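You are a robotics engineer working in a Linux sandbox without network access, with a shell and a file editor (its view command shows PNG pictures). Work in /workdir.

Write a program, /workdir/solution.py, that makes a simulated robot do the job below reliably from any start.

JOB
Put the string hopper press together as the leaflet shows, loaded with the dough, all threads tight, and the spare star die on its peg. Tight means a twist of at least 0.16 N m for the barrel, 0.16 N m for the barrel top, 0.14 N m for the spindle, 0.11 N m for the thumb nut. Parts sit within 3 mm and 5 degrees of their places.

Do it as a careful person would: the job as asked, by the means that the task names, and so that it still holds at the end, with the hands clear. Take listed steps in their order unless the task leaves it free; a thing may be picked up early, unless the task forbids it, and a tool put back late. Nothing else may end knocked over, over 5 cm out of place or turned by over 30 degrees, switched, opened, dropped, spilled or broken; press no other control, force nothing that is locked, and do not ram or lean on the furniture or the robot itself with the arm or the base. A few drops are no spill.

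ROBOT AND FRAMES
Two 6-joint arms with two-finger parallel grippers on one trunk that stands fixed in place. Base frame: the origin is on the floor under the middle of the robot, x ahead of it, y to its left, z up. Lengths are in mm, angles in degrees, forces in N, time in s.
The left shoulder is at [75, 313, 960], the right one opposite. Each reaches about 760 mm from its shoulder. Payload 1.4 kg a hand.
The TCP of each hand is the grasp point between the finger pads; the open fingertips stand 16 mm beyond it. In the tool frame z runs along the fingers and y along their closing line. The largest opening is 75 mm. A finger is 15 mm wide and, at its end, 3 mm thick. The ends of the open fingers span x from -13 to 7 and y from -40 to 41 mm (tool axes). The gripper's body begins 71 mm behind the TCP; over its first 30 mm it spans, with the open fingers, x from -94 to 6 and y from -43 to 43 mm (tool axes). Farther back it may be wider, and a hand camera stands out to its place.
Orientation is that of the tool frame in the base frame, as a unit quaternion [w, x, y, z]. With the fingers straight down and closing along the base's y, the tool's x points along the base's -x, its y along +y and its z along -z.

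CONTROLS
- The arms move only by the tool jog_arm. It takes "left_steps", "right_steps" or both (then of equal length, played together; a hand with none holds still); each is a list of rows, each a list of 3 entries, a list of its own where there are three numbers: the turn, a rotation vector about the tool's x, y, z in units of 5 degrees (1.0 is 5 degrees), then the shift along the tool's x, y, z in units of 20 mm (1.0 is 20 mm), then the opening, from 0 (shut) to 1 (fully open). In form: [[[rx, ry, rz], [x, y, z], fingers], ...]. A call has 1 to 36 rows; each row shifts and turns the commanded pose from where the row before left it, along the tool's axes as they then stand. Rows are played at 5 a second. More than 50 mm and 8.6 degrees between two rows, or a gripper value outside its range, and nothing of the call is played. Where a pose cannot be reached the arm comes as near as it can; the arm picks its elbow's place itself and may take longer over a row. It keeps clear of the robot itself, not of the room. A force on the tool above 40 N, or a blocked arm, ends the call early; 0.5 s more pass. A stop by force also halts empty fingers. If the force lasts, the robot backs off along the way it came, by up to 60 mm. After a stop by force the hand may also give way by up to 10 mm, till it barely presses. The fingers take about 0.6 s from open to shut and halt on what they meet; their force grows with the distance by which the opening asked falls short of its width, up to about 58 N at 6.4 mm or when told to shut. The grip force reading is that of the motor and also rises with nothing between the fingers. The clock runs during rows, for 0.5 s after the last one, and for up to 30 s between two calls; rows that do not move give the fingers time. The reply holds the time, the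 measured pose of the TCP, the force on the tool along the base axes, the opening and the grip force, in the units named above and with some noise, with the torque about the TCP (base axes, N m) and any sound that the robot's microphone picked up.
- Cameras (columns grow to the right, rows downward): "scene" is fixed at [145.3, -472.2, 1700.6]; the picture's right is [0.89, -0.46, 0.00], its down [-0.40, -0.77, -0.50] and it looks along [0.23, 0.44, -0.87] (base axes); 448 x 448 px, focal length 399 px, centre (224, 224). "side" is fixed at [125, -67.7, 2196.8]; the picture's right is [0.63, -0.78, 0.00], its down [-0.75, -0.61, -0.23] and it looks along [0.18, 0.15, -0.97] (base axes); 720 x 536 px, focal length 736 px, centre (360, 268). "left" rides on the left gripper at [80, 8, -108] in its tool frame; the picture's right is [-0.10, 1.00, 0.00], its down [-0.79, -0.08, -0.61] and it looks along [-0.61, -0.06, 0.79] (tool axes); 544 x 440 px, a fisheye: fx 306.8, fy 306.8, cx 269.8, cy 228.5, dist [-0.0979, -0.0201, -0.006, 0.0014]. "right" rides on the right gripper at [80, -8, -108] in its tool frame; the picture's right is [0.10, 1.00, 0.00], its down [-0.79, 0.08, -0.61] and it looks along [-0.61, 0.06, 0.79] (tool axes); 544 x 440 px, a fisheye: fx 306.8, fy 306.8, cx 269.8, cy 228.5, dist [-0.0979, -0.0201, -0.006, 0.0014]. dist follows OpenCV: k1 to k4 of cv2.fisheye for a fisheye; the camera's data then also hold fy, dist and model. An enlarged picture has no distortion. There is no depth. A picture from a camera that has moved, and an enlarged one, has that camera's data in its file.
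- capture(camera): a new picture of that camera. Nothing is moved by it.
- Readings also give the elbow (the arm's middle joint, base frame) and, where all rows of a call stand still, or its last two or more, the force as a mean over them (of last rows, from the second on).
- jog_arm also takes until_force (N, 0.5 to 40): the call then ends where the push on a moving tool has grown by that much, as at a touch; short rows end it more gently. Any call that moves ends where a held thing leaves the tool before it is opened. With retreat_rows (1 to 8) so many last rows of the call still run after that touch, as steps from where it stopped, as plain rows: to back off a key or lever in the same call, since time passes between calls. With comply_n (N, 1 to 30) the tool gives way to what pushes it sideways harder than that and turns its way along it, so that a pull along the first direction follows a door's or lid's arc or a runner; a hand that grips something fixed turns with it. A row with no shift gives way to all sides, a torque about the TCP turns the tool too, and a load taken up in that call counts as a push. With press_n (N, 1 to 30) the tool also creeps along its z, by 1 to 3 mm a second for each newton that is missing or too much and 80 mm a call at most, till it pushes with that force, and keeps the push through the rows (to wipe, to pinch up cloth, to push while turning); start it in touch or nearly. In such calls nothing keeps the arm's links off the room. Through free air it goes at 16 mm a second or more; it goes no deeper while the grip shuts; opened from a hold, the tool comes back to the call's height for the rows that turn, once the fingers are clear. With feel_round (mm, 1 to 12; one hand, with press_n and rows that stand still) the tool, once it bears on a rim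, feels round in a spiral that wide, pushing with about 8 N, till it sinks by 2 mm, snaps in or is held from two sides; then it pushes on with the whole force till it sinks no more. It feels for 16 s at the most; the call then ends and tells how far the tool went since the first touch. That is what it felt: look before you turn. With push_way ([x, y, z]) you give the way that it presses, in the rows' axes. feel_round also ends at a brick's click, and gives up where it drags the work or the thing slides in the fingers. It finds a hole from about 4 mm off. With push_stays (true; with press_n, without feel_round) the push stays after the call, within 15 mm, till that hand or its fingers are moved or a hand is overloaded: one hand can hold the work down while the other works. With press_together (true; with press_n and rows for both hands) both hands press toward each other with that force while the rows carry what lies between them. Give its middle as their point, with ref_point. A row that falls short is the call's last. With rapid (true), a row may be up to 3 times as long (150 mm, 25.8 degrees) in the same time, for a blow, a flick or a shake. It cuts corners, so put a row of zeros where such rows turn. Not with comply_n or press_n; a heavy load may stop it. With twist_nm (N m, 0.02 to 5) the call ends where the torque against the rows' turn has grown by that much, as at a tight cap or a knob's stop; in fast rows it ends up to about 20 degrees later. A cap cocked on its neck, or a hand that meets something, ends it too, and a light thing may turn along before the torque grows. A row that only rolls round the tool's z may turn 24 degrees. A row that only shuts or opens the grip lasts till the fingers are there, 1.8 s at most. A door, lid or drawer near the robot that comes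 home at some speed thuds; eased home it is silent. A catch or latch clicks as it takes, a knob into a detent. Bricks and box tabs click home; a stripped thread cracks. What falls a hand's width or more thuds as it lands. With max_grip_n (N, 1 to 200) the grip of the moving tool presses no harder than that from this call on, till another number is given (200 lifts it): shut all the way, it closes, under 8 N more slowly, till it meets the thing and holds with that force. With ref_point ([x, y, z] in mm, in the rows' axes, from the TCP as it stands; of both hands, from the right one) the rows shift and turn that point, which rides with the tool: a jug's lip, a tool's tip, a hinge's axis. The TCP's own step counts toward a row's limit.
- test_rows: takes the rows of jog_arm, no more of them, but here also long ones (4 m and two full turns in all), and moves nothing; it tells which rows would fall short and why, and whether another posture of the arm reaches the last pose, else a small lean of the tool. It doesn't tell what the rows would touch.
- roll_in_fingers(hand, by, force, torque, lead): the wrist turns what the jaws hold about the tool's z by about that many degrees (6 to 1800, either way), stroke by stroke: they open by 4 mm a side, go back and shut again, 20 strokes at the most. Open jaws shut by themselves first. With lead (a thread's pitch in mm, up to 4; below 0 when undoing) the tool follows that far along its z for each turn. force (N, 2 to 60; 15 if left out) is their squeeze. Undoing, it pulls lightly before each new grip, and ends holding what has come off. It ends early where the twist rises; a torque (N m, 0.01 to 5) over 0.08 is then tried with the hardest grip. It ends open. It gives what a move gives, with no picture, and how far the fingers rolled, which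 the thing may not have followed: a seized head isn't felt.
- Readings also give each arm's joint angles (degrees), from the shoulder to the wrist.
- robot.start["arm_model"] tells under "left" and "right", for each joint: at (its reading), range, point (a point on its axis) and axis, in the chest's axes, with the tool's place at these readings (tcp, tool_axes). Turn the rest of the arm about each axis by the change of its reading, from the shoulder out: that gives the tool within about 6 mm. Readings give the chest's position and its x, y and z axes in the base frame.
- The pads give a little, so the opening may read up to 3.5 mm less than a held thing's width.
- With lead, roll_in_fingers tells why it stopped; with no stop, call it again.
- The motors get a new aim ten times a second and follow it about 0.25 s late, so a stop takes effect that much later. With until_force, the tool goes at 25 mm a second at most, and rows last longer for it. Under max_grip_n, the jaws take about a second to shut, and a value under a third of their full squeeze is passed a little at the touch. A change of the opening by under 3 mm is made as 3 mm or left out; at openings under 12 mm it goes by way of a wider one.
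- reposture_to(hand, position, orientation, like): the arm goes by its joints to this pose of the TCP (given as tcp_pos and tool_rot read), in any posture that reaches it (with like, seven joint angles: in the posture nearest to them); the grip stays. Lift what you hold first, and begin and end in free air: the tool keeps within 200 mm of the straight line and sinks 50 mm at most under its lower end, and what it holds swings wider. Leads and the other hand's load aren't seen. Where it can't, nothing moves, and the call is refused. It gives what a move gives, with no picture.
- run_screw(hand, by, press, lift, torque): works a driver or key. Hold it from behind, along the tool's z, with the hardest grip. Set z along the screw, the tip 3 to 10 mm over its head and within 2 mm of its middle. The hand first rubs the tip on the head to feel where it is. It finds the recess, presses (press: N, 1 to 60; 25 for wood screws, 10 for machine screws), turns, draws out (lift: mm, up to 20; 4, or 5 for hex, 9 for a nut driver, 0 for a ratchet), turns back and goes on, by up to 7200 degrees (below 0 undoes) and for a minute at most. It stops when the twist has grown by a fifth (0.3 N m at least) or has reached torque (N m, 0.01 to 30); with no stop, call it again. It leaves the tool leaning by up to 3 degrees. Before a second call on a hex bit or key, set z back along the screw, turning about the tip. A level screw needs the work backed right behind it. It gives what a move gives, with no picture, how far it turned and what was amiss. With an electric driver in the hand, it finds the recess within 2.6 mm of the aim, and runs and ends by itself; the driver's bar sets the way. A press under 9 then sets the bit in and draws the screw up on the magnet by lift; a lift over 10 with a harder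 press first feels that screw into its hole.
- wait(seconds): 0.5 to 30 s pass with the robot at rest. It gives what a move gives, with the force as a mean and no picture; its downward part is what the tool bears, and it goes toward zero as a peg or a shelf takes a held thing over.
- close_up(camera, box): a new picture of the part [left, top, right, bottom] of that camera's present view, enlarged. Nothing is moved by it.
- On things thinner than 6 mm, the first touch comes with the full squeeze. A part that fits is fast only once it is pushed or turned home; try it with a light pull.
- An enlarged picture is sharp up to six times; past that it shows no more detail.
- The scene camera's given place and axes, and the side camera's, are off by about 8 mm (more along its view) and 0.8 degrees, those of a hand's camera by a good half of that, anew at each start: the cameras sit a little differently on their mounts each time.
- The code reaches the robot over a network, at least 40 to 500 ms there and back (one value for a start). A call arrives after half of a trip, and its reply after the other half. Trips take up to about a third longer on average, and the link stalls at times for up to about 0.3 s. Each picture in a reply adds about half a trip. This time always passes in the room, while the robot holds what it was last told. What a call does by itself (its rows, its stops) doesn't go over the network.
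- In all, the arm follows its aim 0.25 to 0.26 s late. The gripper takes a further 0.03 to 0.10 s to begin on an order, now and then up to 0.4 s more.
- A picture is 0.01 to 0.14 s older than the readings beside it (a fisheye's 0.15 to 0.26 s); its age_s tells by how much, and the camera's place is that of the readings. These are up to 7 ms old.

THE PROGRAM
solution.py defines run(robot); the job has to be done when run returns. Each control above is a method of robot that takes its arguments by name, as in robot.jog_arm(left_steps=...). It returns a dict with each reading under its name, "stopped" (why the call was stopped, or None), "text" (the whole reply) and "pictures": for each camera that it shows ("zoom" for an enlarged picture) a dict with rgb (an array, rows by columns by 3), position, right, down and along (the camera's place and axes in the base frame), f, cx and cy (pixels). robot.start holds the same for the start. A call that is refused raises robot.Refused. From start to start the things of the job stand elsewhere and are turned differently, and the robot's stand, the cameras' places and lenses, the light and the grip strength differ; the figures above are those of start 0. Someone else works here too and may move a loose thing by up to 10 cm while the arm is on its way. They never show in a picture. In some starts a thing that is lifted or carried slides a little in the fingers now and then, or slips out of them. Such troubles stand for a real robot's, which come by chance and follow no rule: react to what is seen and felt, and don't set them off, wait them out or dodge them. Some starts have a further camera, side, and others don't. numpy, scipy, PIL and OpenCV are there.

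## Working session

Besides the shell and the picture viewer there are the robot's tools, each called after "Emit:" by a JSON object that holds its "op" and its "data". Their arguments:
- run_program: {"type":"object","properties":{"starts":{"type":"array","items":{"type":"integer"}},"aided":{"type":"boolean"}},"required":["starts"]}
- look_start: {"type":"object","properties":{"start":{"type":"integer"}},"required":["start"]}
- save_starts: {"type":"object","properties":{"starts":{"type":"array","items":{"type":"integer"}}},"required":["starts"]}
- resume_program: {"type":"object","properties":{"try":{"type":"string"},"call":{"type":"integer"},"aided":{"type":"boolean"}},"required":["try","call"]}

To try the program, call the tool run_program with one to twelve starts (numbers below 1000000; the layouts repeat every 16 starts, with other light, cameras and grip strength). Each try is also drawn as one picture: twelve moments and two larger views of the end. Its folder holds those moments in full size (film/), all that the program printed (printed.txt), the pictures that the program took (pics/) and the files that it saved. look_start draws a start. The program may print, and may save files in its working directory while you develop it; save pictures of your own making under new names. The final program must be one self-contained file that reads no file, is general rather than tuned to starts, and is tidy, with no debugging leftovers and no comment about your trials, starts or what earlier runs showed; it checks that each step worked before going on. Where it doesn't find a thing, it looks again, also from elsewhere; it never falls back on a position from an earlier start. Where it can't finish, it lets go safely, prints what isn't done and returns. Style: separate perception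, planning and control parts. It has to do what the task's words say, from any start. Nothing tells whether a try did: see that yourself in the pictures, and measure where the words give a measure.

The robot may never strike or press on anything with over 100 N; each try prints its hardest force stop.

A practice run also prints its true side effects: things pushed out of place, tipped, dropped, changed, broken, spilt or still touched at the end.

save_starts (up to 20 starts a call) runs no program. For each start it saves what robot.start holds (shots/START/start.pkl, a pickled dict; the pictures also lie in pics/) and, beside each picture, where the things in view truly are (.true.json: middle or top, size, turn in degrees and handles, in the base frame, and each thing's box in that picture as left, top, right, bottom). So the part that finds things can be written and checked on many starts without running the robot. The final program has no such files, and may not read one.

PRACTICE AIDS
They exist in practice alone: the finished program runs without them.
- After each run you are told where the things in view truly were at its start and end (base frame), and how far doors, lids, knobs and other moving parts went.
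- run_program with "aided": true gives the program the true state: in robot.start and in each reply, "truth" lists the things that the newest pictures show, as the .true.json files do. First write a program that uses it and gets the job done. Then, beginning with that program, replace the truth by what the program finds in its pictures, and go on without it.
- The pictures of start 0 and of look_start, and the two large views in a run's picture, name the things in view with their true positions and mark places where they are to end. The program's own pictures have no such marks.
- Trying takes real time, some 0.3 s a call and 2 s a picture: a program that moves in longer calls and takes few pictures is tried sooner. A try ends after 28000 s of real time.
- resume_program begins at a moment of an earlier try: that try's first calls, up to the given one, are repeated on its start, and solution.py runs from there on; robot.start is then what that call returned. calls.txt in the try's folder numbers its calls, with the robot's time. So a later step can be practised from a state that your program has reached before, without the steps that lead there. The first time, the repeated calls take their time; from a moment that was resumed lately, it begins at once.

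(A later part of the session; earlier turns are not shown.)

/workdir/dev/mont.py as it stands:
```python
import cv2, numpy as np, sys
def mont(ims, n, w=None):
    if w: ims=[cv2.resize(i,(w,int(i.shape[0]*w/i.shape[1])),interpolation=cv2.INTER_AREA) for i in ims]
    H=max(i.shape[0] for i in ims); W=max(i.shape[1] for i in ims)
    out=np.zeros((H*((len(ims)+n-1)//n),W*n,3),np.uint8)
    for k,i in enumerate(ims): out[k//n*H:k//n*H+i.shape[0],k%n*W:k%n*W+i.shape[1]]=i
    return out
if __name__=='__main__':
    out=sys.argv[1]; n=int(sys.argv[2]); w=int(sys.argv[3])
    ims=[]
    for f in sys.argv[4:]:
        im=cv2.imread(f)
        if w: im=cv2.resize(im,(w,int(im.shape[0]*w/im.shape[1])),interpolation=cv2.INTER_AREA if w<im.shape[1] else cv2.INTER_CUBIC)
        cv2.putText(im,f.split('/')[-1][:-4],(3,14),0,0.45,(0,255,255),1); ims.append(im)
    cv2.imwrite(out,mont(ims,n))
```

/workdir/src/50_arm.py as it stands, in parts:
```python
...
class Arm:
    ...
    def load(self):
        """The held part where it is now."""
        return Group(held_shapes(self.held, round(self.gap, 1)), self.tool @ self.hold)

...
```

Emit:
{"op": "run_program", "data": {"starts": [38,33,34,35,37,39], "aided": true}}

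```text
start 38: the program ran to its end; ended at 1490 s after 851 calls; force stops 0; side effects: none; picture: runs/055_start38/film.png
truly, at the start (base frame, mm): press stand middle [500.0, 110.0, 761.0], turned 93.0 degrees; brass die middle [412.0, 320.0, 735.0], turned -89.0 degrees; star die middle [411.0, 425.0, 735.0], turned -89.0 degrees; dough roll middle [561.0, 414.0, 751.0], turned -116.0 degrees; piston middle [393.0, -106.0, 736.0], turned -88.0 degrees; cross handle middle [469.0, -153.0, 731.0], turned -88.0 degrees; barrel middle [547.0, -101.0, 765.0], turned -88.0 degrees; barrel top middle [514.0, 323.0, 742.0], turned -18.0 degrees; spindle middle [550.0, -206.0, 769.0], turned -88.0 degrees; thumb nut middle [395.0, -211.0, 736.0], turned -88.0 degrees; parts tray middle [477.0, 381.0, 727.0], turned -89.0 degrees; parts tray middle [469.0, -163.0, 733.0], turned -88.0 degrees
truly, at the end (base frame, mm): press stand middle [381.0, 82.0, 761.0], turned 107.0 degrees; brass die middle [374.0, 106.0, 800.0], turned -123.0 degrees; star die middle [400.0, 21.0, 741.0], turned -146.0 degrees; dough roll middle [375.0, 104.0, 829.0], turned -155.0 degrees; piston middle [375.0, 106.0, 868.0], turned -73.0 degrees; cross handle middle [374.0, 106.0, 961.0], turned -114.0 degrees; barrel middle [374.0, 106.0, 831.0], turned -25.0 degrees; barrel top middle [374.0, 106.0, 880.0], turned 8.0 degrees; spindle middle [374.0, 106.0, 927.0], turned -23.0 degrees; thumb nut middle [374.0, 106.0, 974.0], turned -33.0 degrees; parts tray middle [477.0, 381.0, 727.0], turned -89.0 degrees; parts tray middle [469.0, -163.0, 733.0], turned -88.0 degrees; yellow t-shirt middle [532.0, 700.0, 742.0], its own corners (two of the hem, then the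 upper outer ends) [[481.0, 676.0, 723.0], [536.0, 706.0, 722.0], [565.0, 638.0, 721.0], [488.0, 815.0, 721.0]], the middle of its top edge [578.0, 735.0, 722.0], 22% lying open
The press is together, and the star die is on its peg.
calls 851 real 1781s

start 33: the program ran to its end; ended at 1390 s after 780 calls; force stops 0; side effects: none; picture: runs/055_start33/film.png
truly, at the start (base frame, mm): press stand middle [513.0, 50.0, 761.0], turned -79.0 degrees; brass die middle [312.0, 243.0, 735.0], turned -87.0 degrees; star die middle [307.0, 348.0, 735.0], turned -87.0 degrees; dough roll middle [386.0, 327.0, 751.0], turned -103.0 degrees; piston middle [303.0, -156.0, 736.0], turned -88.0 degrees; cross handle middle [380.0, -203.0, 731.0], turned -88.0 degrees; barrel middle [457.0, -150.0, 765.0], turned -88.0 degrees; barrel top middle [432.0, 233.0, 742.0], turned 72.0 degrees; spindle middle [462.0, -255.0, 769.0], turned -88.0 degrees; thumb nut middle [307.0, -261.0, 736.0], turned -88.0 degrees; parts tray middle [380.0, -213.0, 733.0], turned -88.0 degrees; parts tray middle [374.0, 306.0, 727.0], turned -87.0 degrees; leaflet middle [720.0, 109.0, 853.0], turned -92.0 degrees
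truly, at the end (base frame, mm): press stand middle [328.0, 36.0, 761.0], turned -89.0 degrees; brass die middle [328.0, 11.0, 800.0], turned -125.0 degrees; star die middle [326.0, 100.0, 741.0], turned 179.0 degrees; dough roll middle [329.0, 9.0, 829.0], turned -156.0 degrees; piston middle [328.0, 12.0, 868.0], turned -68.0 degrees; cross handle middle [328.0, 11.0, 961.0], turned -109.0 degrees; barrel middle [328.0, 11.0, 831.0], turned 0.0 degrees; barrel top middle [328.0, 11.0, 880.0], turned 81.0 degrees; spindle middle [328.0, 11.0, 927.0], turned -19.0 degrees; thumb nut middle [328.0, 11.0, 974.0], turned 20.0 degrees; parts tray middle [374.0, 306.0, 727.0], turned -87.0 degrees; parts tray middle [380.0, -213.0, 733.0], turned -88.0 degrees; yellow t-shirt middle [432.0, 650.0, 742.0], its own corners (two of the hem, then the upper outer ends) [[381.0, 627.0, 723.0], [436.0, 656.0, 722.0], [465.0, 588.0, 721.0], [388.0, 765.0, 721.0]], the middle of its top edge [478.0, 685.0, 722.0], 22% lying open
Attempt 1 to fit the spindle failed: a move was stopped: stopped in row 6 (right hand): the held thing left the tool; the commanded pose is now the measured one.
The press is together, and the star die is on its peg.
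calls 780 real 1662s

start 34: the program ran to its end; ended at 1653 s after 816 calls; force stops 0; side effects: none; picture: runs/055_start34/film.png
truly, at the start (base frame, mm): press stand middle [490.0, 51.0, 761.0], turned 75.0 degrees; brass die middle [410.0, 252.0, 735.0], turned -91.0 degrees; star die middle [411.0, 357.0, 735.0], turned -91.0 degrees; dough roll middle [603.0, 370.0, 751.0], turned 15.0 degrees; piston middle [386.0, -156.0, 736.0], turned -92.0 degrees; cross handle middle [459.0, -208.0, 731.0], turned -92.0 degrees; barrel middle [541.0, -160.0, 765.0], turned -92.0 degrees; barrel top middle [563.0, 277.0, 742.0], turned 123.0 degrees; spindle middle [538.0, -265.0, 769.0], turned -92.0 degrees; thumb nut middle [383.0, -260.0, 736.0], turned -92.0 degrees; parts tray middle [459.0, -218.0, 733.0], turned -92.0 degrees; parts tray middle [476.0, 311.0, 727.0], turned -91.0 degrees
truly, at the end (base frame, mm): press stand middle [401.0, 31.0, 761.0], turned 75.0 degrees; brass die middle [407.0, 56.0, 800.0], turned -119.0 degrees; star die middle [385.0, -31.0, 741.0], turned -135.0 degrees; dough roll middle [408.0, 54.0, 829.0], turned -28.0 degrees; piston middle [408.0, 56.0, 868.0], turned 0.0 degrees; cross handle middle [408.0, 55.0, 961.0], turned -109.0 degrees; barrel middle [408.0, 55.0, 831.0], turned -2.0 degrees; barrel top middle [408.0, 55.0, 880.0], turned 144.0 degrees; spindle middle [408.0, 55.0, 927.0], turned -20.0 degrees; thumb nut middle [408.0, 55.0, 974.0], turned -22.0 degrees; parts tray middle [476.0, 311.0, 727.0], turned -91.0 degrees; parts tray middle [459.0, -218.0, 733.0], turned -92.0 degrees; yellow t-shirt middle [532.0, 650.0, 742.0], its own corners (two of the hem, then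 the upper outer ends) [[481.0, 626.0, 723.0], [536.0, 656.0, 722.0], [565.0, 588.0, 721.0], [488.0, 765.0, 721.0]], the middle of its top edge [578.0, 685.0, 722.0], 22% lying open
Attempt 1 to fit the star die failed: the star die is not where it was.
Attempt 1 to fit the piston failed: a move was stopped: stopped in row 7 (right hand): the held thing left the tool; the commanded pose is now the measured one.
Attempt 2 to fit the piston failed: a move was stopped: stopped in row 5 (right hand): the held thing left the tool; the commanded pose is now the measured one.
Attempt 3 to fit the piston failed: a move was stopped: stopped in row 4 (right hand): the held thing left the tool; the commanded pose is now the measured one.
The press is together, and the star die is on its peg.
calls 816 real 1848s

start 35: the program ran to its end; ended at 1166 s after 788 calls; force stops 0; side effects: none; picture: runs/055_start35/film.png
truly, at the start (base frame, mm): press stand middle [533.0, 50.0, 761.0], turned -33.0 degrees; brass die middle [496.0, 263.0, 735.0], turned -86.0 degrees; star die middle [488.0, 367.0, 735.0], turned -86.0 degrees; dough roll middle [564.0, 280.0, 751.0], turned -79.0 degrees; piston middle [434.0, -164.0, 736.0], turned -88.0 degrees; cross handle middle [511.0, -210.0, 731.0], turned -88.0 degrees; barrel middle [589.0, -157.0, 765.0], turned -88.0 degrees; barrel top middle [652.0, 296.0, 742.0], turned -42.0 degrees; spindle middle [594.0, -262.0, 769.0], turned -88.0 degrees; thumb nut middle [439.0, -269.0, 736.0], turned -88.0 degrees; parts tray middle [512.0, -220.0, 733.0], turned -88.0 degrees; yellow t-shirt middle [582.0, 650.0, 742.0], its own corners (two of the hem, then the upper outer ends) [[531.0, 626.0, 723.0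], [586.0, 656.0, 722.0], [615.0, 588.0, 721.0], [538.0, 765.0, 721.0]], the middle of its top edge [628.0, 685.0, 722.0], 22% lying open; parts tray middle [556.0, 328.0, 727.0], turned -86.0 degrees
truly, at the end (base frame, mm): press stand middle [436.0, 26.0, 761.0], turned -47.0 degrees; brass die middle [453.0, 8.0, 800.0], turned -117.0 degrees; star die middle [392.0, 73.0, 741.0], turned -129.0 degrees; dough roll middle [453.0, 7.0, 829.0], turned -91.0 degrees; piston middle [453.0, 7.0, 868.0], turned -100.0 degrees; cross handle middle [511.0, -210.0, 731.0], turned -88.0 degrees; barrel middle [453.0, 8.0, 831.0], turned -20.0 degrees; barrel top middle [612.0, 247.0, 744.0], turned 32.0 degrees; spindle middle [594.0, -262.0, 769.0], turned -88.0 degrees; thumb nut middle [439.0, -269.0, 736.0], turned -88.0 degrees; parts tray middle [556.0, 328.0, 727.0], turned -86.0 degrees; parts tray middle [512.0, -220.0, 733.0], turned -88.0 degrees; yellow t-shirt middle [582.0, 650.0, 742.0], its own corners (two of the hem, then the upper outer ends) [[531.0, 626.0, 723.0], [586.0, 656.0, 722.0], [615.0, 588.0, 721.0], [538.0, 765.0, 721.0]], the middle of its top edge [628.0, 685.0, 722.0], 22% lying open
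Attempt 1 to fit the dough failed: a move was stopped: stopped in row 7 (left hand): the held thing left the tool; the commanded pose is now the measured one.
Attempt 1 to fit the piston failed: a move was stopped: stopped in row 6 (right hand): the held thing left the tool; the commanded pose is now the measured one.
Attempt 1 to fit the barrel top failed: a move was stopped: stopped in row 8 (left hand): the held thing left the tool; the commanded pose is now the measured one.
Attempt 2 to fit the barrel top failed: the barrel top is not where it was.
Attempt 3 to fit the barrel top failed: the barrel top is not to be seen.
Attempt 4 to fit the barrel top failed: the barrel top is not to be seen.
Attempt 5 to fit the barrel top failed: the barrel top is not where it was.
Attempt 6 to fit the barrel top failed: the barrel top is not to be seen.
Stopped: it was not possible to fit the barrel top. Not done: barrel top, spindle, cross handle, thumb nut
calls 788 real 1242s

start 37: the program ran to its end; ended at 1491 s after 761 calls; force stops 0; side effects: none; picture: runs/055_start37/film.png
truly, at the start (base frame, mm): press stand middle [537.0, -7.0, 761.0], turned -98.0 degrees; brass die middle [412.0, 218.0, 735.0], turned -96.0 degrees; star die middle [422.0, 322.0, 735.0], turned -96.0 degrees; dough roll middle [499.0, 330.0, 751.0], turned -174.0 degrees; piston middle [385.0, -200.0, 736.0], turned -89.0 degrees; cross handle middle [461.0, -248.0, 731.0], turned -89.0 degrees; barrel middle [539.0, -196.0, 765.0], turned -89.0 degrees; barrel top middle [482.0, 238.0, 742.0], turned -94.0 degrees; spindle middle [542.0, -301.0, 769.0], turned -89.0 degrees; thumb nut middle [387.0, -305.0, 736.0], turned -89.0 degrees; parts tray middle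 [461.0, -258.0, 733.0], turned -89.0 degrees; parts tray middle [482.0, 271.0, 727.0], turned -96.0 degrees
truly, at the end (base frame, mm): press stand middle [370.0, -8.0, 761.0], turned -96.0 degrees; brass die middle [368.0, -33.0, 800.0], turned -128.0 degrees; star die middle [377.0, 55.0, 741.0], turned 179.0 degrees; dough roll middle [366.0, -32.0, 829.0], turned 137.0 degrees; piston middle [367.0, -33.0, 868.0], turned -64.0 degrees; cross handle middle [367.0, -33.0, 961.0], turned -169.0 degrees; barrel middle [368.0, -33.0, 831.0], turned -4.0 degrees; barrel top middle [368.0, -33.0, 880.0], turned -72.0 degrees; spindle middle [368.0, -33.0, 927.0], turned 12.0 degrees; thumb nut middle [368.0, -33.0, 974.0], turned -5.0 degrees; parts tray middle [461.0, -258.0, 733.0], turned -89.0 degrees; parts tray middle [482.0, 271.0, 727.0], turned -96.0 degrees; yellow t-shirt middle [532.0, 600.0, 742.0], its own corners (two of the hem, then the upper outer ends) [[481.0, 576.0, 723.0], [536.0, 606.0, 722.0], [565.0, 538.0, 721.0], [488.0, 715.0, 721.0]], the middle of its top edge [578.0, 635.0, 722.0], 22% lying open
Attempt 1 to fit the spindle failed: the spindle is not where it was.
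The press is together, and the star die is on its peg.
calls 761 real 1790s

start 39: the program ran to its end; ended at 1571 s after 896 calls; force stops 0; side effects: none; picture: runs/055_start39/film.png
truly, at the start (base frame, mm): press stand middle [548.0, -3.0, 761.0], turned 130.0 degrees; brass die middle [441.0, 221.0, 735.0], turned -94.0 degrees; star die middle [449.0, 326.0, 735.0], turned -94.0 degrees; dough roll middle [569.0, 316.0, 751.0], turned -94.0 degrees; piston middle [403.0, -216.0, 736.0], turned -89.0 degrees; cross handle middle [479.0, -264.0, 731.0], turned -89.0 degrees; barrel middle [558.0, -213.0, 765.0], turned -89.0 degrees; barrel top middle [588.0, 246.0, 742.0], turned -8.0 degrees; spindle middle [560.0, -318.0, 769.0], turned -89.0 degrees; thumb nut middle [405.0, -321.0, 736.0], turned -89.0 degrees; parts tray middle [511.0, 276.0, 727.0], turned -94.0 degrees; yellow t-shirt middle [532.0, 600.0, 742.0], its own corners (two of the hem, then the upper outer ends) [[481.0, 576.0, 723.0], [536.0, 606.0, 722.0], [565.0, 538.0, 721.0], [488.0, 715.0, 721.0]], the middle of its top edge [578.0, 635.0, 722.0], 22% lying open; parts tray middle [479.0, -274.0, 733.0], turned -89.0 degrees
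truly, at the end (base frame, mm): press stand middle [416.0, -25.0, 761.0], turned 166.0 degrees; brass die middle [392.0, -19.0, 800.0], turned -127.0 degrees; star die middle [477.0, -41.0, 741.0], turned -141.0 degrees; dough roll middle [392.0, -20.0, 829.0], turned -141.0 degrees; piston middle [391.0, -20.0, 868.0], turned -62.0 degrees; cross handle middle [392.0, -19.0, 961.0], turned -170.0 degrees; barrel middle [392.0, -19.0, 831.0], turned 1.0 degrees; barrel top middle [392.0, -19.0, 880.0], turned 17.0 degrees; spindle middle [392.0, -19.0, 927.0], turned 10.0 degrees; thumb nut middle [392.0, -19.0, 974.0], turned -3.0 degrees; parts tray middle [479.0, -274.0, 733.0], turned -89.0 degrees; parts tray middle [511.0, 276.0, 727.0], turned -94.0 degrees; yellow t-shirt middle [532.0, 600.0, 742.0], its own corners (two of the hem, then the upper outer ends) [[481.0, 576.0, 723.0], [536.0, 606.0, 722.0], [565.0, 538.0, 721.0], [488.0, 715.0, 721.0]], the middle of its top edge [578.0, 635.0, 722.0], 22% lying open
The press is together, and the star die is on its peg.
calls 896 real 1879s
```

```bash
cd /workdir; cat > dev/slips.sh <<'E'
#!/bin/bash
for d in "$@"; do echo "== $d"; grep -B3 -A12 "TEXT jog_arm stopped.*held thing" $d/dev.log | grep "WATCH take\|follow<\|TROUBLE fit\|WATCH step_back" | sed 's/a move was stopped: stopped in//; s/the held thing left the tool; the commanded pose is now the measured one//; s/lag \[[^]]*\]//; s/ f \[.*//; s/ stand \[.*//' | cut -c1-150; done
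E
chmod +x dev/slips.sh; dev/slips.sh runs/055_start3[345]; grep "TROUBLE take" runs/055_start3[47]/dev.log | cut -c1-170
```

```text
== runs/055_start33
[445] r follow<slide t736 tip [ 463.1 -257.8  819.6]  mv [-0.02 -3.44 -2.91  6.28  0.01 -0.01] gap 15.9 0.0
[446] TROUBLE fit spindle  row 6 (right hand):  ([462.0, -254.0, 769.0], [724.0, 814.0], -92.0, 0)
[449] r follow<slide t741 tip [ 456.3 -257.9  848.2]  mv [ 0.15 -3.12 -1.96  5.65  0.05  0.07] gap 26.1 0.0
[449] WATCH step_back spindle  off [ 134. -265.] z 4 yaw -3 tilt 0
[451] r follow<travel t745 tip [ 477.  -247.5  963.6]  mv [  1.44   9.74 -42.08  37.11  -0.01  -2.1 ] gap 26.1 0.1
== runs/055_start34
[291] WATCH take piston  off [ -25. -212.] z 18 yaw -167 tilt 1
[293] r follow<travel t553 tip [ 389.5 -145.1  886. ]  mv [ -0.86 -14.27 -15.99  30.22  -0.11  -0.71] gap 7.4 0.1
[294] TROUBLE fit piston  row 7 (right hand):  ([393.0, -155.0, 736.0], [724.0, 748.0], -85.0, 0)
[297] r follow<slide t559 tip [ 382.7 -147.6  913.9]  mv [-0.17 -3.1  -2.89  5.98 -0.02 -0.08] gap 17.4 0.0
[297] WATCH step_back piston  off [ -14. -210.] z 4 yaw -160 tilt 0
[299] r follow<travel t564 tip [ 468.  -215.5  964.6]  mv [-14.65  24.8  -45.8   30.84  -0.98  -3.53] gap 17.4 0.1
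[309] WATCH take piston  off [ -18. -213.] z 19 yaw -160 tilt 1
[311] r follow<travel t585 tip [ 399.  -141.2  840.1]  mv [ -0.4   -9.34 -11.13  20.26  -0.03  -0.4 ] gap 8.3 0.0
[312] TROUBLE fit piston  row 5 (right hand):  ([395.0, -155.0, 736.0], [724.0, 748.0], -84.0, 0)
[315] r follow<slide t591 tip [ 389.6 -140.4  866.7]  mv [ 0.54 -3.63 -2.03  5.87  0.08  0.16] gap 18.3 0.1
[315] WATCH step_back piston  off [ -12. -210.] z 4 yaw -159 tilt 0
[317] r follow<travel t595 tip [ 468.2 -217.1  965.2]  mv [-15.93  18.82 -49.27  37.43  -8.49 -33.58] gap 18.3 0.1
[327] WATCH take piston  off [ -15. -211.] z 18 yaw -159 tilt 1
[329] r follow<travel t617 tip [ 402.7 -143.4  818.6]  mv [-0.47 -7.39 -8.38 15.61 -0.13 -0.48] gap 13.2 1.8
[330] TROUBLE fit piston  row 4 (right hand):  ([392.0, -156.0, 736.0], [724.0, 748.0], -83.0, 0)
[333] r follow<slide t622 tip [ 396.4 -148.5  844.8]  mv [-0.79 -4.14 -1.25  5.56 -0.06 -0.61] gap 18.5 0.1
[333] WATCH step_back piston  off [ -15. -211.] z 4 yaw -158 tilt 0
[335] r follow<travel t627 tip [ 468.2 -216.9  965.1]  mv [-13.75  16.98 -52.23  43.17   6.26  26.72] gap 18.5 0.1
== runs/055_start35
[89] l follow<slide t145 tip [403.6  35.4 812.9]  mv [-0.17 -7.22  2.25  5.07  0.   -0.08] gap 75.0 0.0
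[447] WATCH take dough  off [109. 271.] z 17 yaw -33 tilt 1
[449] l follow<travel t661 tip [582.6 306.2 913.2]  mv [  0.09  -1.43 -28.24  29.27   0.09   0.03] gap 18.6 0.1
[450] TROUBLE fit dough  row 7 (left hand):  ([575.0, 278.0, 751.0], [724.0, 778.0], -82.0, 0)
[453] l follow<slide t666 tip [574.7 306.  942.9]  mv [-0.02 -2.13 -2.81  4.81  0.05 -0.  ] gap 10.6 0.1
[453] WATCH step_back dough  off [122. 270.] z 4 yaw -35 tilt 0
[455] l follow<travel t669 tip [470.2 317.  954.8]  mv [ -1.94 -10.47  14.56  11.84   0.21  -1.72] gap 10.6 0.1
[524] WATCH take piston  off [ -22. -173.] z 19 yaw -40 tilt 1
[526] r follow<travel t768 tip [ 460.8 -141.   876.9]  mv [  0.7  -12.47 -14.17  26.59   0.39   0.58] gap 7.8 0.0
[527] TROUBLE fit piston  row 6 (right hand):  ([439.0, -158.0, 736.0], [724.0, 748.0], -87.0, 0)
[530] r follow<slide t773 tip [ 449.8 -146.7  902.2]  mv [-0.03 -4.07 -0.3   4.42 -0.07 -0.12] gap 17.8 0.0
[530] WATCH step_back piston  off [ -14. -166.] z 4 yaw -40 tilt 0
[532] r follow<travel t777 tip [ 447.5 -232.9  966.9]  mv [-10.49   9.12 -30.37  35.54   1.61   0.62] gap 17.8 0.1
[591] WATCH take barrel top  off [195. 287.] z 13 yaw 5 tilt 1
[593] l follow<travel t862 tip [612.7 285.9 946.9]  mv [  4.42 -18.73  -6.47  24.83   2.21   5.29] gap 13.4 0.1
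[594] TROUBLE fit barrel top  row 8 (left hand):  ([612.0, 247.0, 744.0], [706.0, 783.0], 32.0, 143)
[597] l follow<slide t868 tip [601.8 285.3 970.6]  mv [ 0.04 -3.21  1.03  3.15  0.    0.01] gap 23.5 0.1
[597] WATCH step_back barrel top  off [159. 239.] z -14 yaw 79 tilt 143
[599] l follow<travel t871 tip [470.8 315.4 954.9]  mv [-4.31 -4.97  8.56 22.26 -1.82 -7.09] gap 23.5 0.0
runs/055_start34/dev.log:[78] TROUBLE take star die the star die is not where it was ([411.0, 357.0, 735.0], [734.0, 737.0], -91.0, 0)
runs/055_start37/dev.log:[410] TROUBLE take spindle the spindle is not where it was ([542.0, -301.0, 769.0], [724.0, 814.0], -89.0, 0)
```

```bash
cd /workdir/runs; awk -F'[][]' '$2>=74 && $2<=79' 055_start34/dev.log | grep -v "TEXT" | cut -c1-130 | tail -8;  awk -F'[][]' '$2>=405 && $2<=410' 055_start37/dev.log | grep -v "TEXT" | cut -c1-130 | tail -8; grep CLAIMS 055_start37/dev.log | sed -n '4,9p' | cut -c1-200; ls 055_start35/v06* | head -3;  python3 ../dev/mont.py /tmp/m.png 3 500 055_start34/v0078.jpg 055_start37/v0410.jpg $(ls 055_start35/v06* | head -1)
```

```text
[78] fit fit_in_depth sup 0.06 d [ 3.39 -3.16  3.08 -0.01  0.01  0.  ] sd [1.05 0.23 1.83 0.4  0.4  0.01]
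[78] fit fit_in_depth sup 0.07 d [ 2.53 -3.37  4.42  0.01  0.01  0.  ] sd [0.7  0.17 1.21 0.39 0.4  0.01]
[78] fit fit_in_depth sup 0.07 d [ 4.26 -5.15  0.3   0.01 -0.02 -0.  ] sd [0.6  0.15 1.05 0.39 0.39 0.01]
[78] fit fit_in_depth sup 0.07 d [ 2.61 -3.38  4.34 -0.    0.01 -0.  ] sd [0.74 0.16 1.28 0.39 0.39 0.01]
[78] fit fit_in_depth sup 0.10 d [ 4.19 10.98 -0.59  0.02 -0.   -0.  ] sd [1.3  0.28 2.15 0.4  0.39 0.01]
[78] TROUBLE take star die the star die is not where it was ([411.0, 357.0, 735.0], [734.0, 737.0], -91.0, 0)
[78] TROUBLE fit star die the star die is not where it was ([411.0, 357.0, 735.0], [734.0, 737.0], -91.0, 0)
[79] l relax<step_back t142 tip [402.  376.7 759.8] lag [-0.07  0.03  0.04 -0.08 -0.02 -0.09] mv [ 0.07 -0.03 -0.04  0.08  0.02  0
[409] r follow<travel t747 tip [ 287.7 -365.9  824. ] lag [-0.27  0.36  0.41 -0.29 -0.51 -0.55] mv [-55.18 -34.31  65.41 -36.29   
[410] fit fit_in_depth sup 0.17 d [ 4.49  0.57  0.8  -0.02  0.01  0.  ] sd [1.16 0.53 1.54 0.33 0.39 0.01]
[410] fit fit_in_depth sup 0.17 d [ 4.26  0.67  1.13 -0.01  0.01  0.  ] sd [1.05 0.58 1.4  0.35 0.39 0.01]
[410] fit fit_in_depth sup 0.13 d [-2.01  3.73  0.94 -0.02  0.01 -0.  ] sd [1.5  0.69 2.15 0.38 0.39 0.01]
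[410] fit fit_in_depth sup 0.18 d [ 4.22  0.65  1.2  -0.04  0.02  0.  ] sd [1.16 0.51 1.54 0.33 0.39 0.01]
[410] fit fit_in_depth sup 0.16 d [ 1.09 -0.14 -1.47  0.    0.    0.  ] sd [1.04 0.54 1.45 0.33 0.39 0.01]
[410] TROUBLE take spindle the spindle is not where it was ([542.0, -301.0, 769.0], [724.0, 814.0], -89.0, 0)
[410] TROUBLE fit spindle the spindle is not where it was ([542.0, -301.0, 769.0], [724.0, 814.0], -89.0, 0)
[56] CLAIMS star die 0.90(7) brass die 0.89(7) barrel 0.72(2) dough 0.63(8) piston 0.71(3) barrel top 0.69(9) spindle 0.43(2) cross handle 0.55(1) thumb nut 0.49(3)
[59] CLAIMS spindle 0.35(261) star die 0.90(7) brass die 0.89(7) barrel 0.72(2) dough 0.63(8) piston 0.79(1) barrel top 0.69(9) cross handle 0.60(0) thumb nut 0.66(1)
[62] CLAIMS spindle 0.35(261) star die 0.90(7) brass die 0.89(7) barrel 0.77(5) dough 0.63(8) piston 0.91(4) barrel top 0.69(9) cross handle 0.56(5) thumb nut 0.66(1)
[416] CLAIMS spindle 0.40(11) cross handle 0.61(4) thumb nut 0.72(4)
[419] CLAIMS spindle 0.40(11) cross handle 0.52(3) thumb nut 0.77(5)
[422] CLAIMS spindle 0.37(6) cross handle 0.60(3) thumb nut 0.54(5)
055_start35/v0634.jpg
```

View /tmp/m.png

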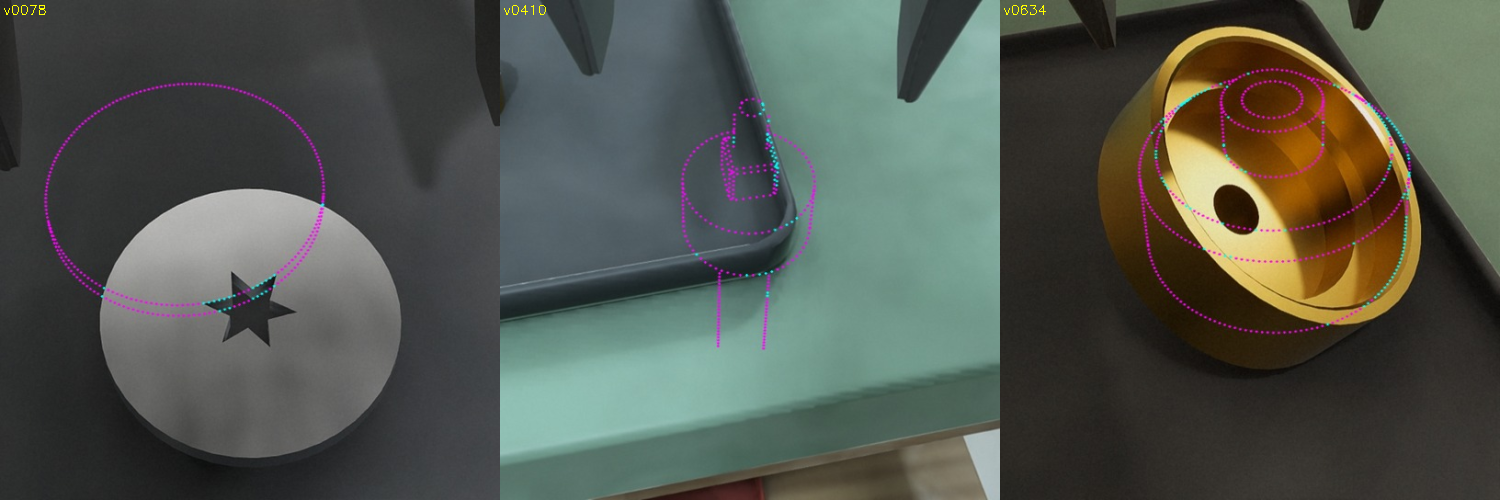

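```bash
cd /workdir; cat src/10_geometry.py | head -200; grep -n "^class \|    def " src/10_geometry.py | tail -22; python3 - <<'E'
import pickle,glob,numpy as np
d=pickle.load(open(sorted(glob.glob('/workdir/runs/055_start35/cp*prepare*'))[0],'rb'))
print([j['range'] for j in d['start']['arm_model']['left']['joints']] if 'joints' in d['start']['arm_model']['left'] else d['start']['arm_model']['left'].keys())
E
```

```text
# ======================================================================
# Geometry
# ======================================================================

UP = np.array([0.0, 0.0, 1.0])


def unit(v):
    v = np.asarray(v, float)
    return v / np.maximum(np.linalg.norm(v, axis=-1, keepdims=True), 1e-12)


def norm(v):
    return float(np.linalg.norm(v))


def wrap(angle, period=360.0):
    return (angle + period / 2) % period - period / 2


def rotation(vector):
    """Rotation matrix of a rotation vector in degrees."""
    return cv2.Rodrigues(np.radians(np.asarray(vector, float)))[0]


def rotation_vector(matrix):
    return Rotation.from_matrix(matrix[:3, :3]).as_rotvec(degrees=True)


def pose(position=(0, 0, 0), turn=(0, 0, 0)):
    """4 x 4 pose from a position and a rotation matrix or vector."""
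    turn = np.asarray(turn, float)
    result = np.eye(4)
    result[:3, :3] = turn if turn.ndim == 2 else rotation(turn)
    result[:3, 3] = position
    return result


def upright(x, y, z, yaw=0.0):
    return pose((x, y, z), (0, 0, yaw))


def inverse(frame):
    return pose(-frame[:3, :3].T @ frame[:3, 3], frame[:3, :3].T)


def apply(frame, points):
    return np.asarray(points, float) @ frame[:3, :3].T + frame[:3, 3]


def shifted(frame, shift):
    return pose(frame[:3, 3] + shift, frame[:3, :3])


def turned(frame, turn, pivot):
    """The frame turned by a rotation vector (base axes) about a point."""
    matrix = rotation(turn)
    return pose(pivot + matrix @ (frame[:3, 3] - pivot), matrix @ frame[:3, :3])


def nudged(frame, twist):
    """The frame shifted by twist[:3] and turned by twist[3:] about its origin."""
    return pose(frame[:3, 3] + twist[:3], rotation(twist[3:]) @ frame[:3, :3])


def difference(frame, reference):
    """The twist for which nudged(reference, twist) is the frame."""
    return np.r_[frame[:3, 3] - reference[:3, 3],
                 rotation_vector(frame[:3, :3] @ reference[:3, :3].T)]


def carry_twist(origin, point):
    """The matrix that turns a twist about the origin into the same motion told about the point."""
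    matrix = np.eye(6)
    matrix[:3, 3:] = np.radians(np.cross(np.eye(3), point - origin)).T
    return matrix


def yaw_of(frame):
    return np.degrees(np.arctan2(frame[1, 0], frame[0, 0]))


def lean_of(frame):
    """Rotation vector that takes the vertical to the frame's z axis."""
    axis = np.cross(UP, frame[:3, 2])
    return unit(axis) * np.degrees(np.arctan2(norm(axis), frame[2, 2]))


def heading(angle):
    return np.array([np.cos(np.radians(angle)), np.sin(np.radians(angle)), 0.0])


def bearing(vector):
    return np.degrees(np.arctan2(vector[1], vector[0]))


def spaced(length, step):
    count = max(1, int(round(length / step)))
    return (np.arange(count) + 0.5) / count


class Turned:
    """A solid of revolution; its profile (r, z) runs counter-clockwise round the material."""

    def __init__(self, profile, frame=None, plain=()):
        self.profile = np.array(profile, float)
        self.frame = np.eye(4) if frame is None else frame
        self.back = inverse(self.frame)
        self.rims = [p for i, p in enumerate(self.profile) if p[0] > 0 and i not in plain]
        self.walls = [(a, b) for a, b in zip(self.profile, np.roll(self.profile, -1, 0))
                      if a[0] + b[0] > 0]

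    def edges(self, eye, step):
        """Points and tangents of the rims and of the outline as seen from the eye."""
        eye = apply(self.back, eye)
        points, tangents = [np.zeros((0, 3))], [np.zeros((0, 3))]
        for r, z in self.rims:
            angle = 2 * np.pi * spaced(2 * np.pi * r, min(step, r))
            cos, sin = np.cos(angle), np.sin(angle)
            points.append(np.c_[r * cos, r * sin, np.full_like(cos, z)])
            tangents.append(np.c_[-sin, cos, 0 * cos])
        for (r0, z0), (r1, z1) in self.walls:
            if z1 - z0 < step:
                continue
            cosine = (r0 + (r0 - r1) * (z0 - eye[2]) / (z1 - z0)) / max(norm(eye[:2]), 1e-6)
            for side in (-1, 1) if abs(cosine) < 1 else ():
                out = heading(bearing(eye) + side * np.degrees(np.arccos(cosine)))
                a, b = out * r0 + UP * z0, out * r1 + UP * z1
                points.append(a + np.outer(spaced(norm(b - a), step), b - a))
                tangents.append(np.tile(unit(b - a), (len(points[-1]), 1)))
        return apply(self.frame, np.vstack(points)), np.vstack(tangents) @ self.frame[:3, :3].T

    def hides(self, points, eye):
        """Which of the points have this solid between them and the eye."""
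        p = apply(self.back, points)
        sight = apply(self.back, eye) - p
        reach = np.linalg.norm(sight, axis=1)
        d = sight / reach[:, None]
        d[np.abs(d[:, 2]) < 1e-9, 2] = 1e-9
        hidden = np.zeros(len(p), bool)
        for (r0, z0), (r1, z1) in self.walls:
            if abs(z1 - z0) < 1e-6:
                t = (z0 - p[:, 2]) / d[:, 2]
                r = np.hypot(p[:, 0] + t * d[:, 0], p[:, 1] + t * d[:, 1])
                hidden |= (t > 0.3) & (t < reach) & (r > min(r0, r1)) & (r < max(r0, r1) - 0.01)
                continue
            slope = (r1 - r0) / (z1 - z0)
            r = r0 - 0.02 * np.sign(z1 - z0) + slope * (p[:, 2] - z0)
            a = d[:, 0] ** 2 + d[:, 1] ** 2 - (slope * d[:, 2]) ** 2 + 1e-12
            b = p[:, 0] * d[:, 0] + p[:, 1] * d[:, 1] - r * slope * d[:, 2]
            square = b * b - a * (p[:, 0] ** 2 + p[:, 1] ** 2 - r * r)
            for sign in (-1, 1):
                t = (-b + sign * np.sqrt(np.maximum(square, 0))) / a
                z = p[:, 2] + t * d[:, 2]
                hidden |= ((square > 0) & (t > 0.3) & (t < reach)
                           & (z > min(z0, z1)) & (z < max(z0, z1)))
        return hidden

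    def distance(self, points):
        """How far the points lie outside the solid (negative inside)."""
        p = apply(self.back, points)
        flat = np.c_[np.hypot(p[:, 0], p[:, 1]), p[:, 2]]
        nearest, inside = np.full(len(p), np.inf), np.zeros(len(p), bool)
        for a, b in self.walls:
            share = np.clip((flat - a) @ (b - a) / ((b - a) @ (b - a)), 0, 1)
            nearest = np.minimum(nearest, np.hypot(*(flat - a - np.outer(share, b - a)).T))
            if a[1] != b[1]:
                share = (flat[:, 1] - a[1]) / (b[1] - a[1])
                inside ^= (((flat[:, 1] >= a[1]) != (flat[:, 1] >= b[1]))
                           & (flat[:, 0] < a[0] + share * (b[0] - a[0])))
        return np.where(inside, -nearest, nearest)

    def hulls(self):
        """Corners of convex pieces whose pictures together make up the solid's picture."""
        ring = np.array([heading(angle) for angle in range(0, 360, 15)])
        return [apply(self.frame, np.vstack([ring * r + UP * z for r, z in (a, b)]))
                for a, b in self.walls if b[1] > a[1]]


class Block:
    """The convex hull of some corners. Its edges are its outline and its sharp creases.

    seams are heights at which it goes on in another block, without an edge.
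    """

    def __init__(self, corners, crease=40.0, seams=()):
        self.corners = np.array(corners, float)
        hull = ConvexHull(self.corners)
        self.planes = hull.equations
        pairs = [(f, g, np.delete(hull.simplices[f], k))
                 for f, row in enumerate(hull.neighbors) for k, g in enumerate(row) if g > f]
        pairs = [pair for pair in pairs
                 if not any((self.corners[pair[2], 2] == z).all() for z in seams)]
        self.faces = np.array([pair[:2] for pair in pairs])
        self.ends = self.corners[np.array([pair[2] for pair in pairs])]
        normals = self.planes[self.faces, :3]
        self.sharp = (normals[:, 0] * normals[:, 1]).sum(1) < np.cos(np.radians(crease))

135:    def hides(self, points, eye):
161:    def distance(self, points):
175:    def hulls(self):
182:class Block:
188:    def __init__(self, corners, crease=40.0, seams=()):
201:    def edges(self, eye, step):
210:    def hides(self, points, eye):
218:    def distance(self, points):
221:    def hulls(self):
225:class Lines:
228:    def __init__(self, corners):
231:    def edges(self, eye, step):
237:    def hides(self, points, eye):
240:    def distance(self, points):
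243:    def hulls(self):
247:class Group:
250:    def __init__(self, shapes, frame=None, blank=False):
255:    def position(self):
258:    def edges(self, eye, step):
265:    def hides(self, points, eye):
274:    def distance(self, points):
279:    def hulls(self):
dict_keys(['at', 'range', 'point', 'axis', 'slides', 'tcp', 'tool_axes'])
```

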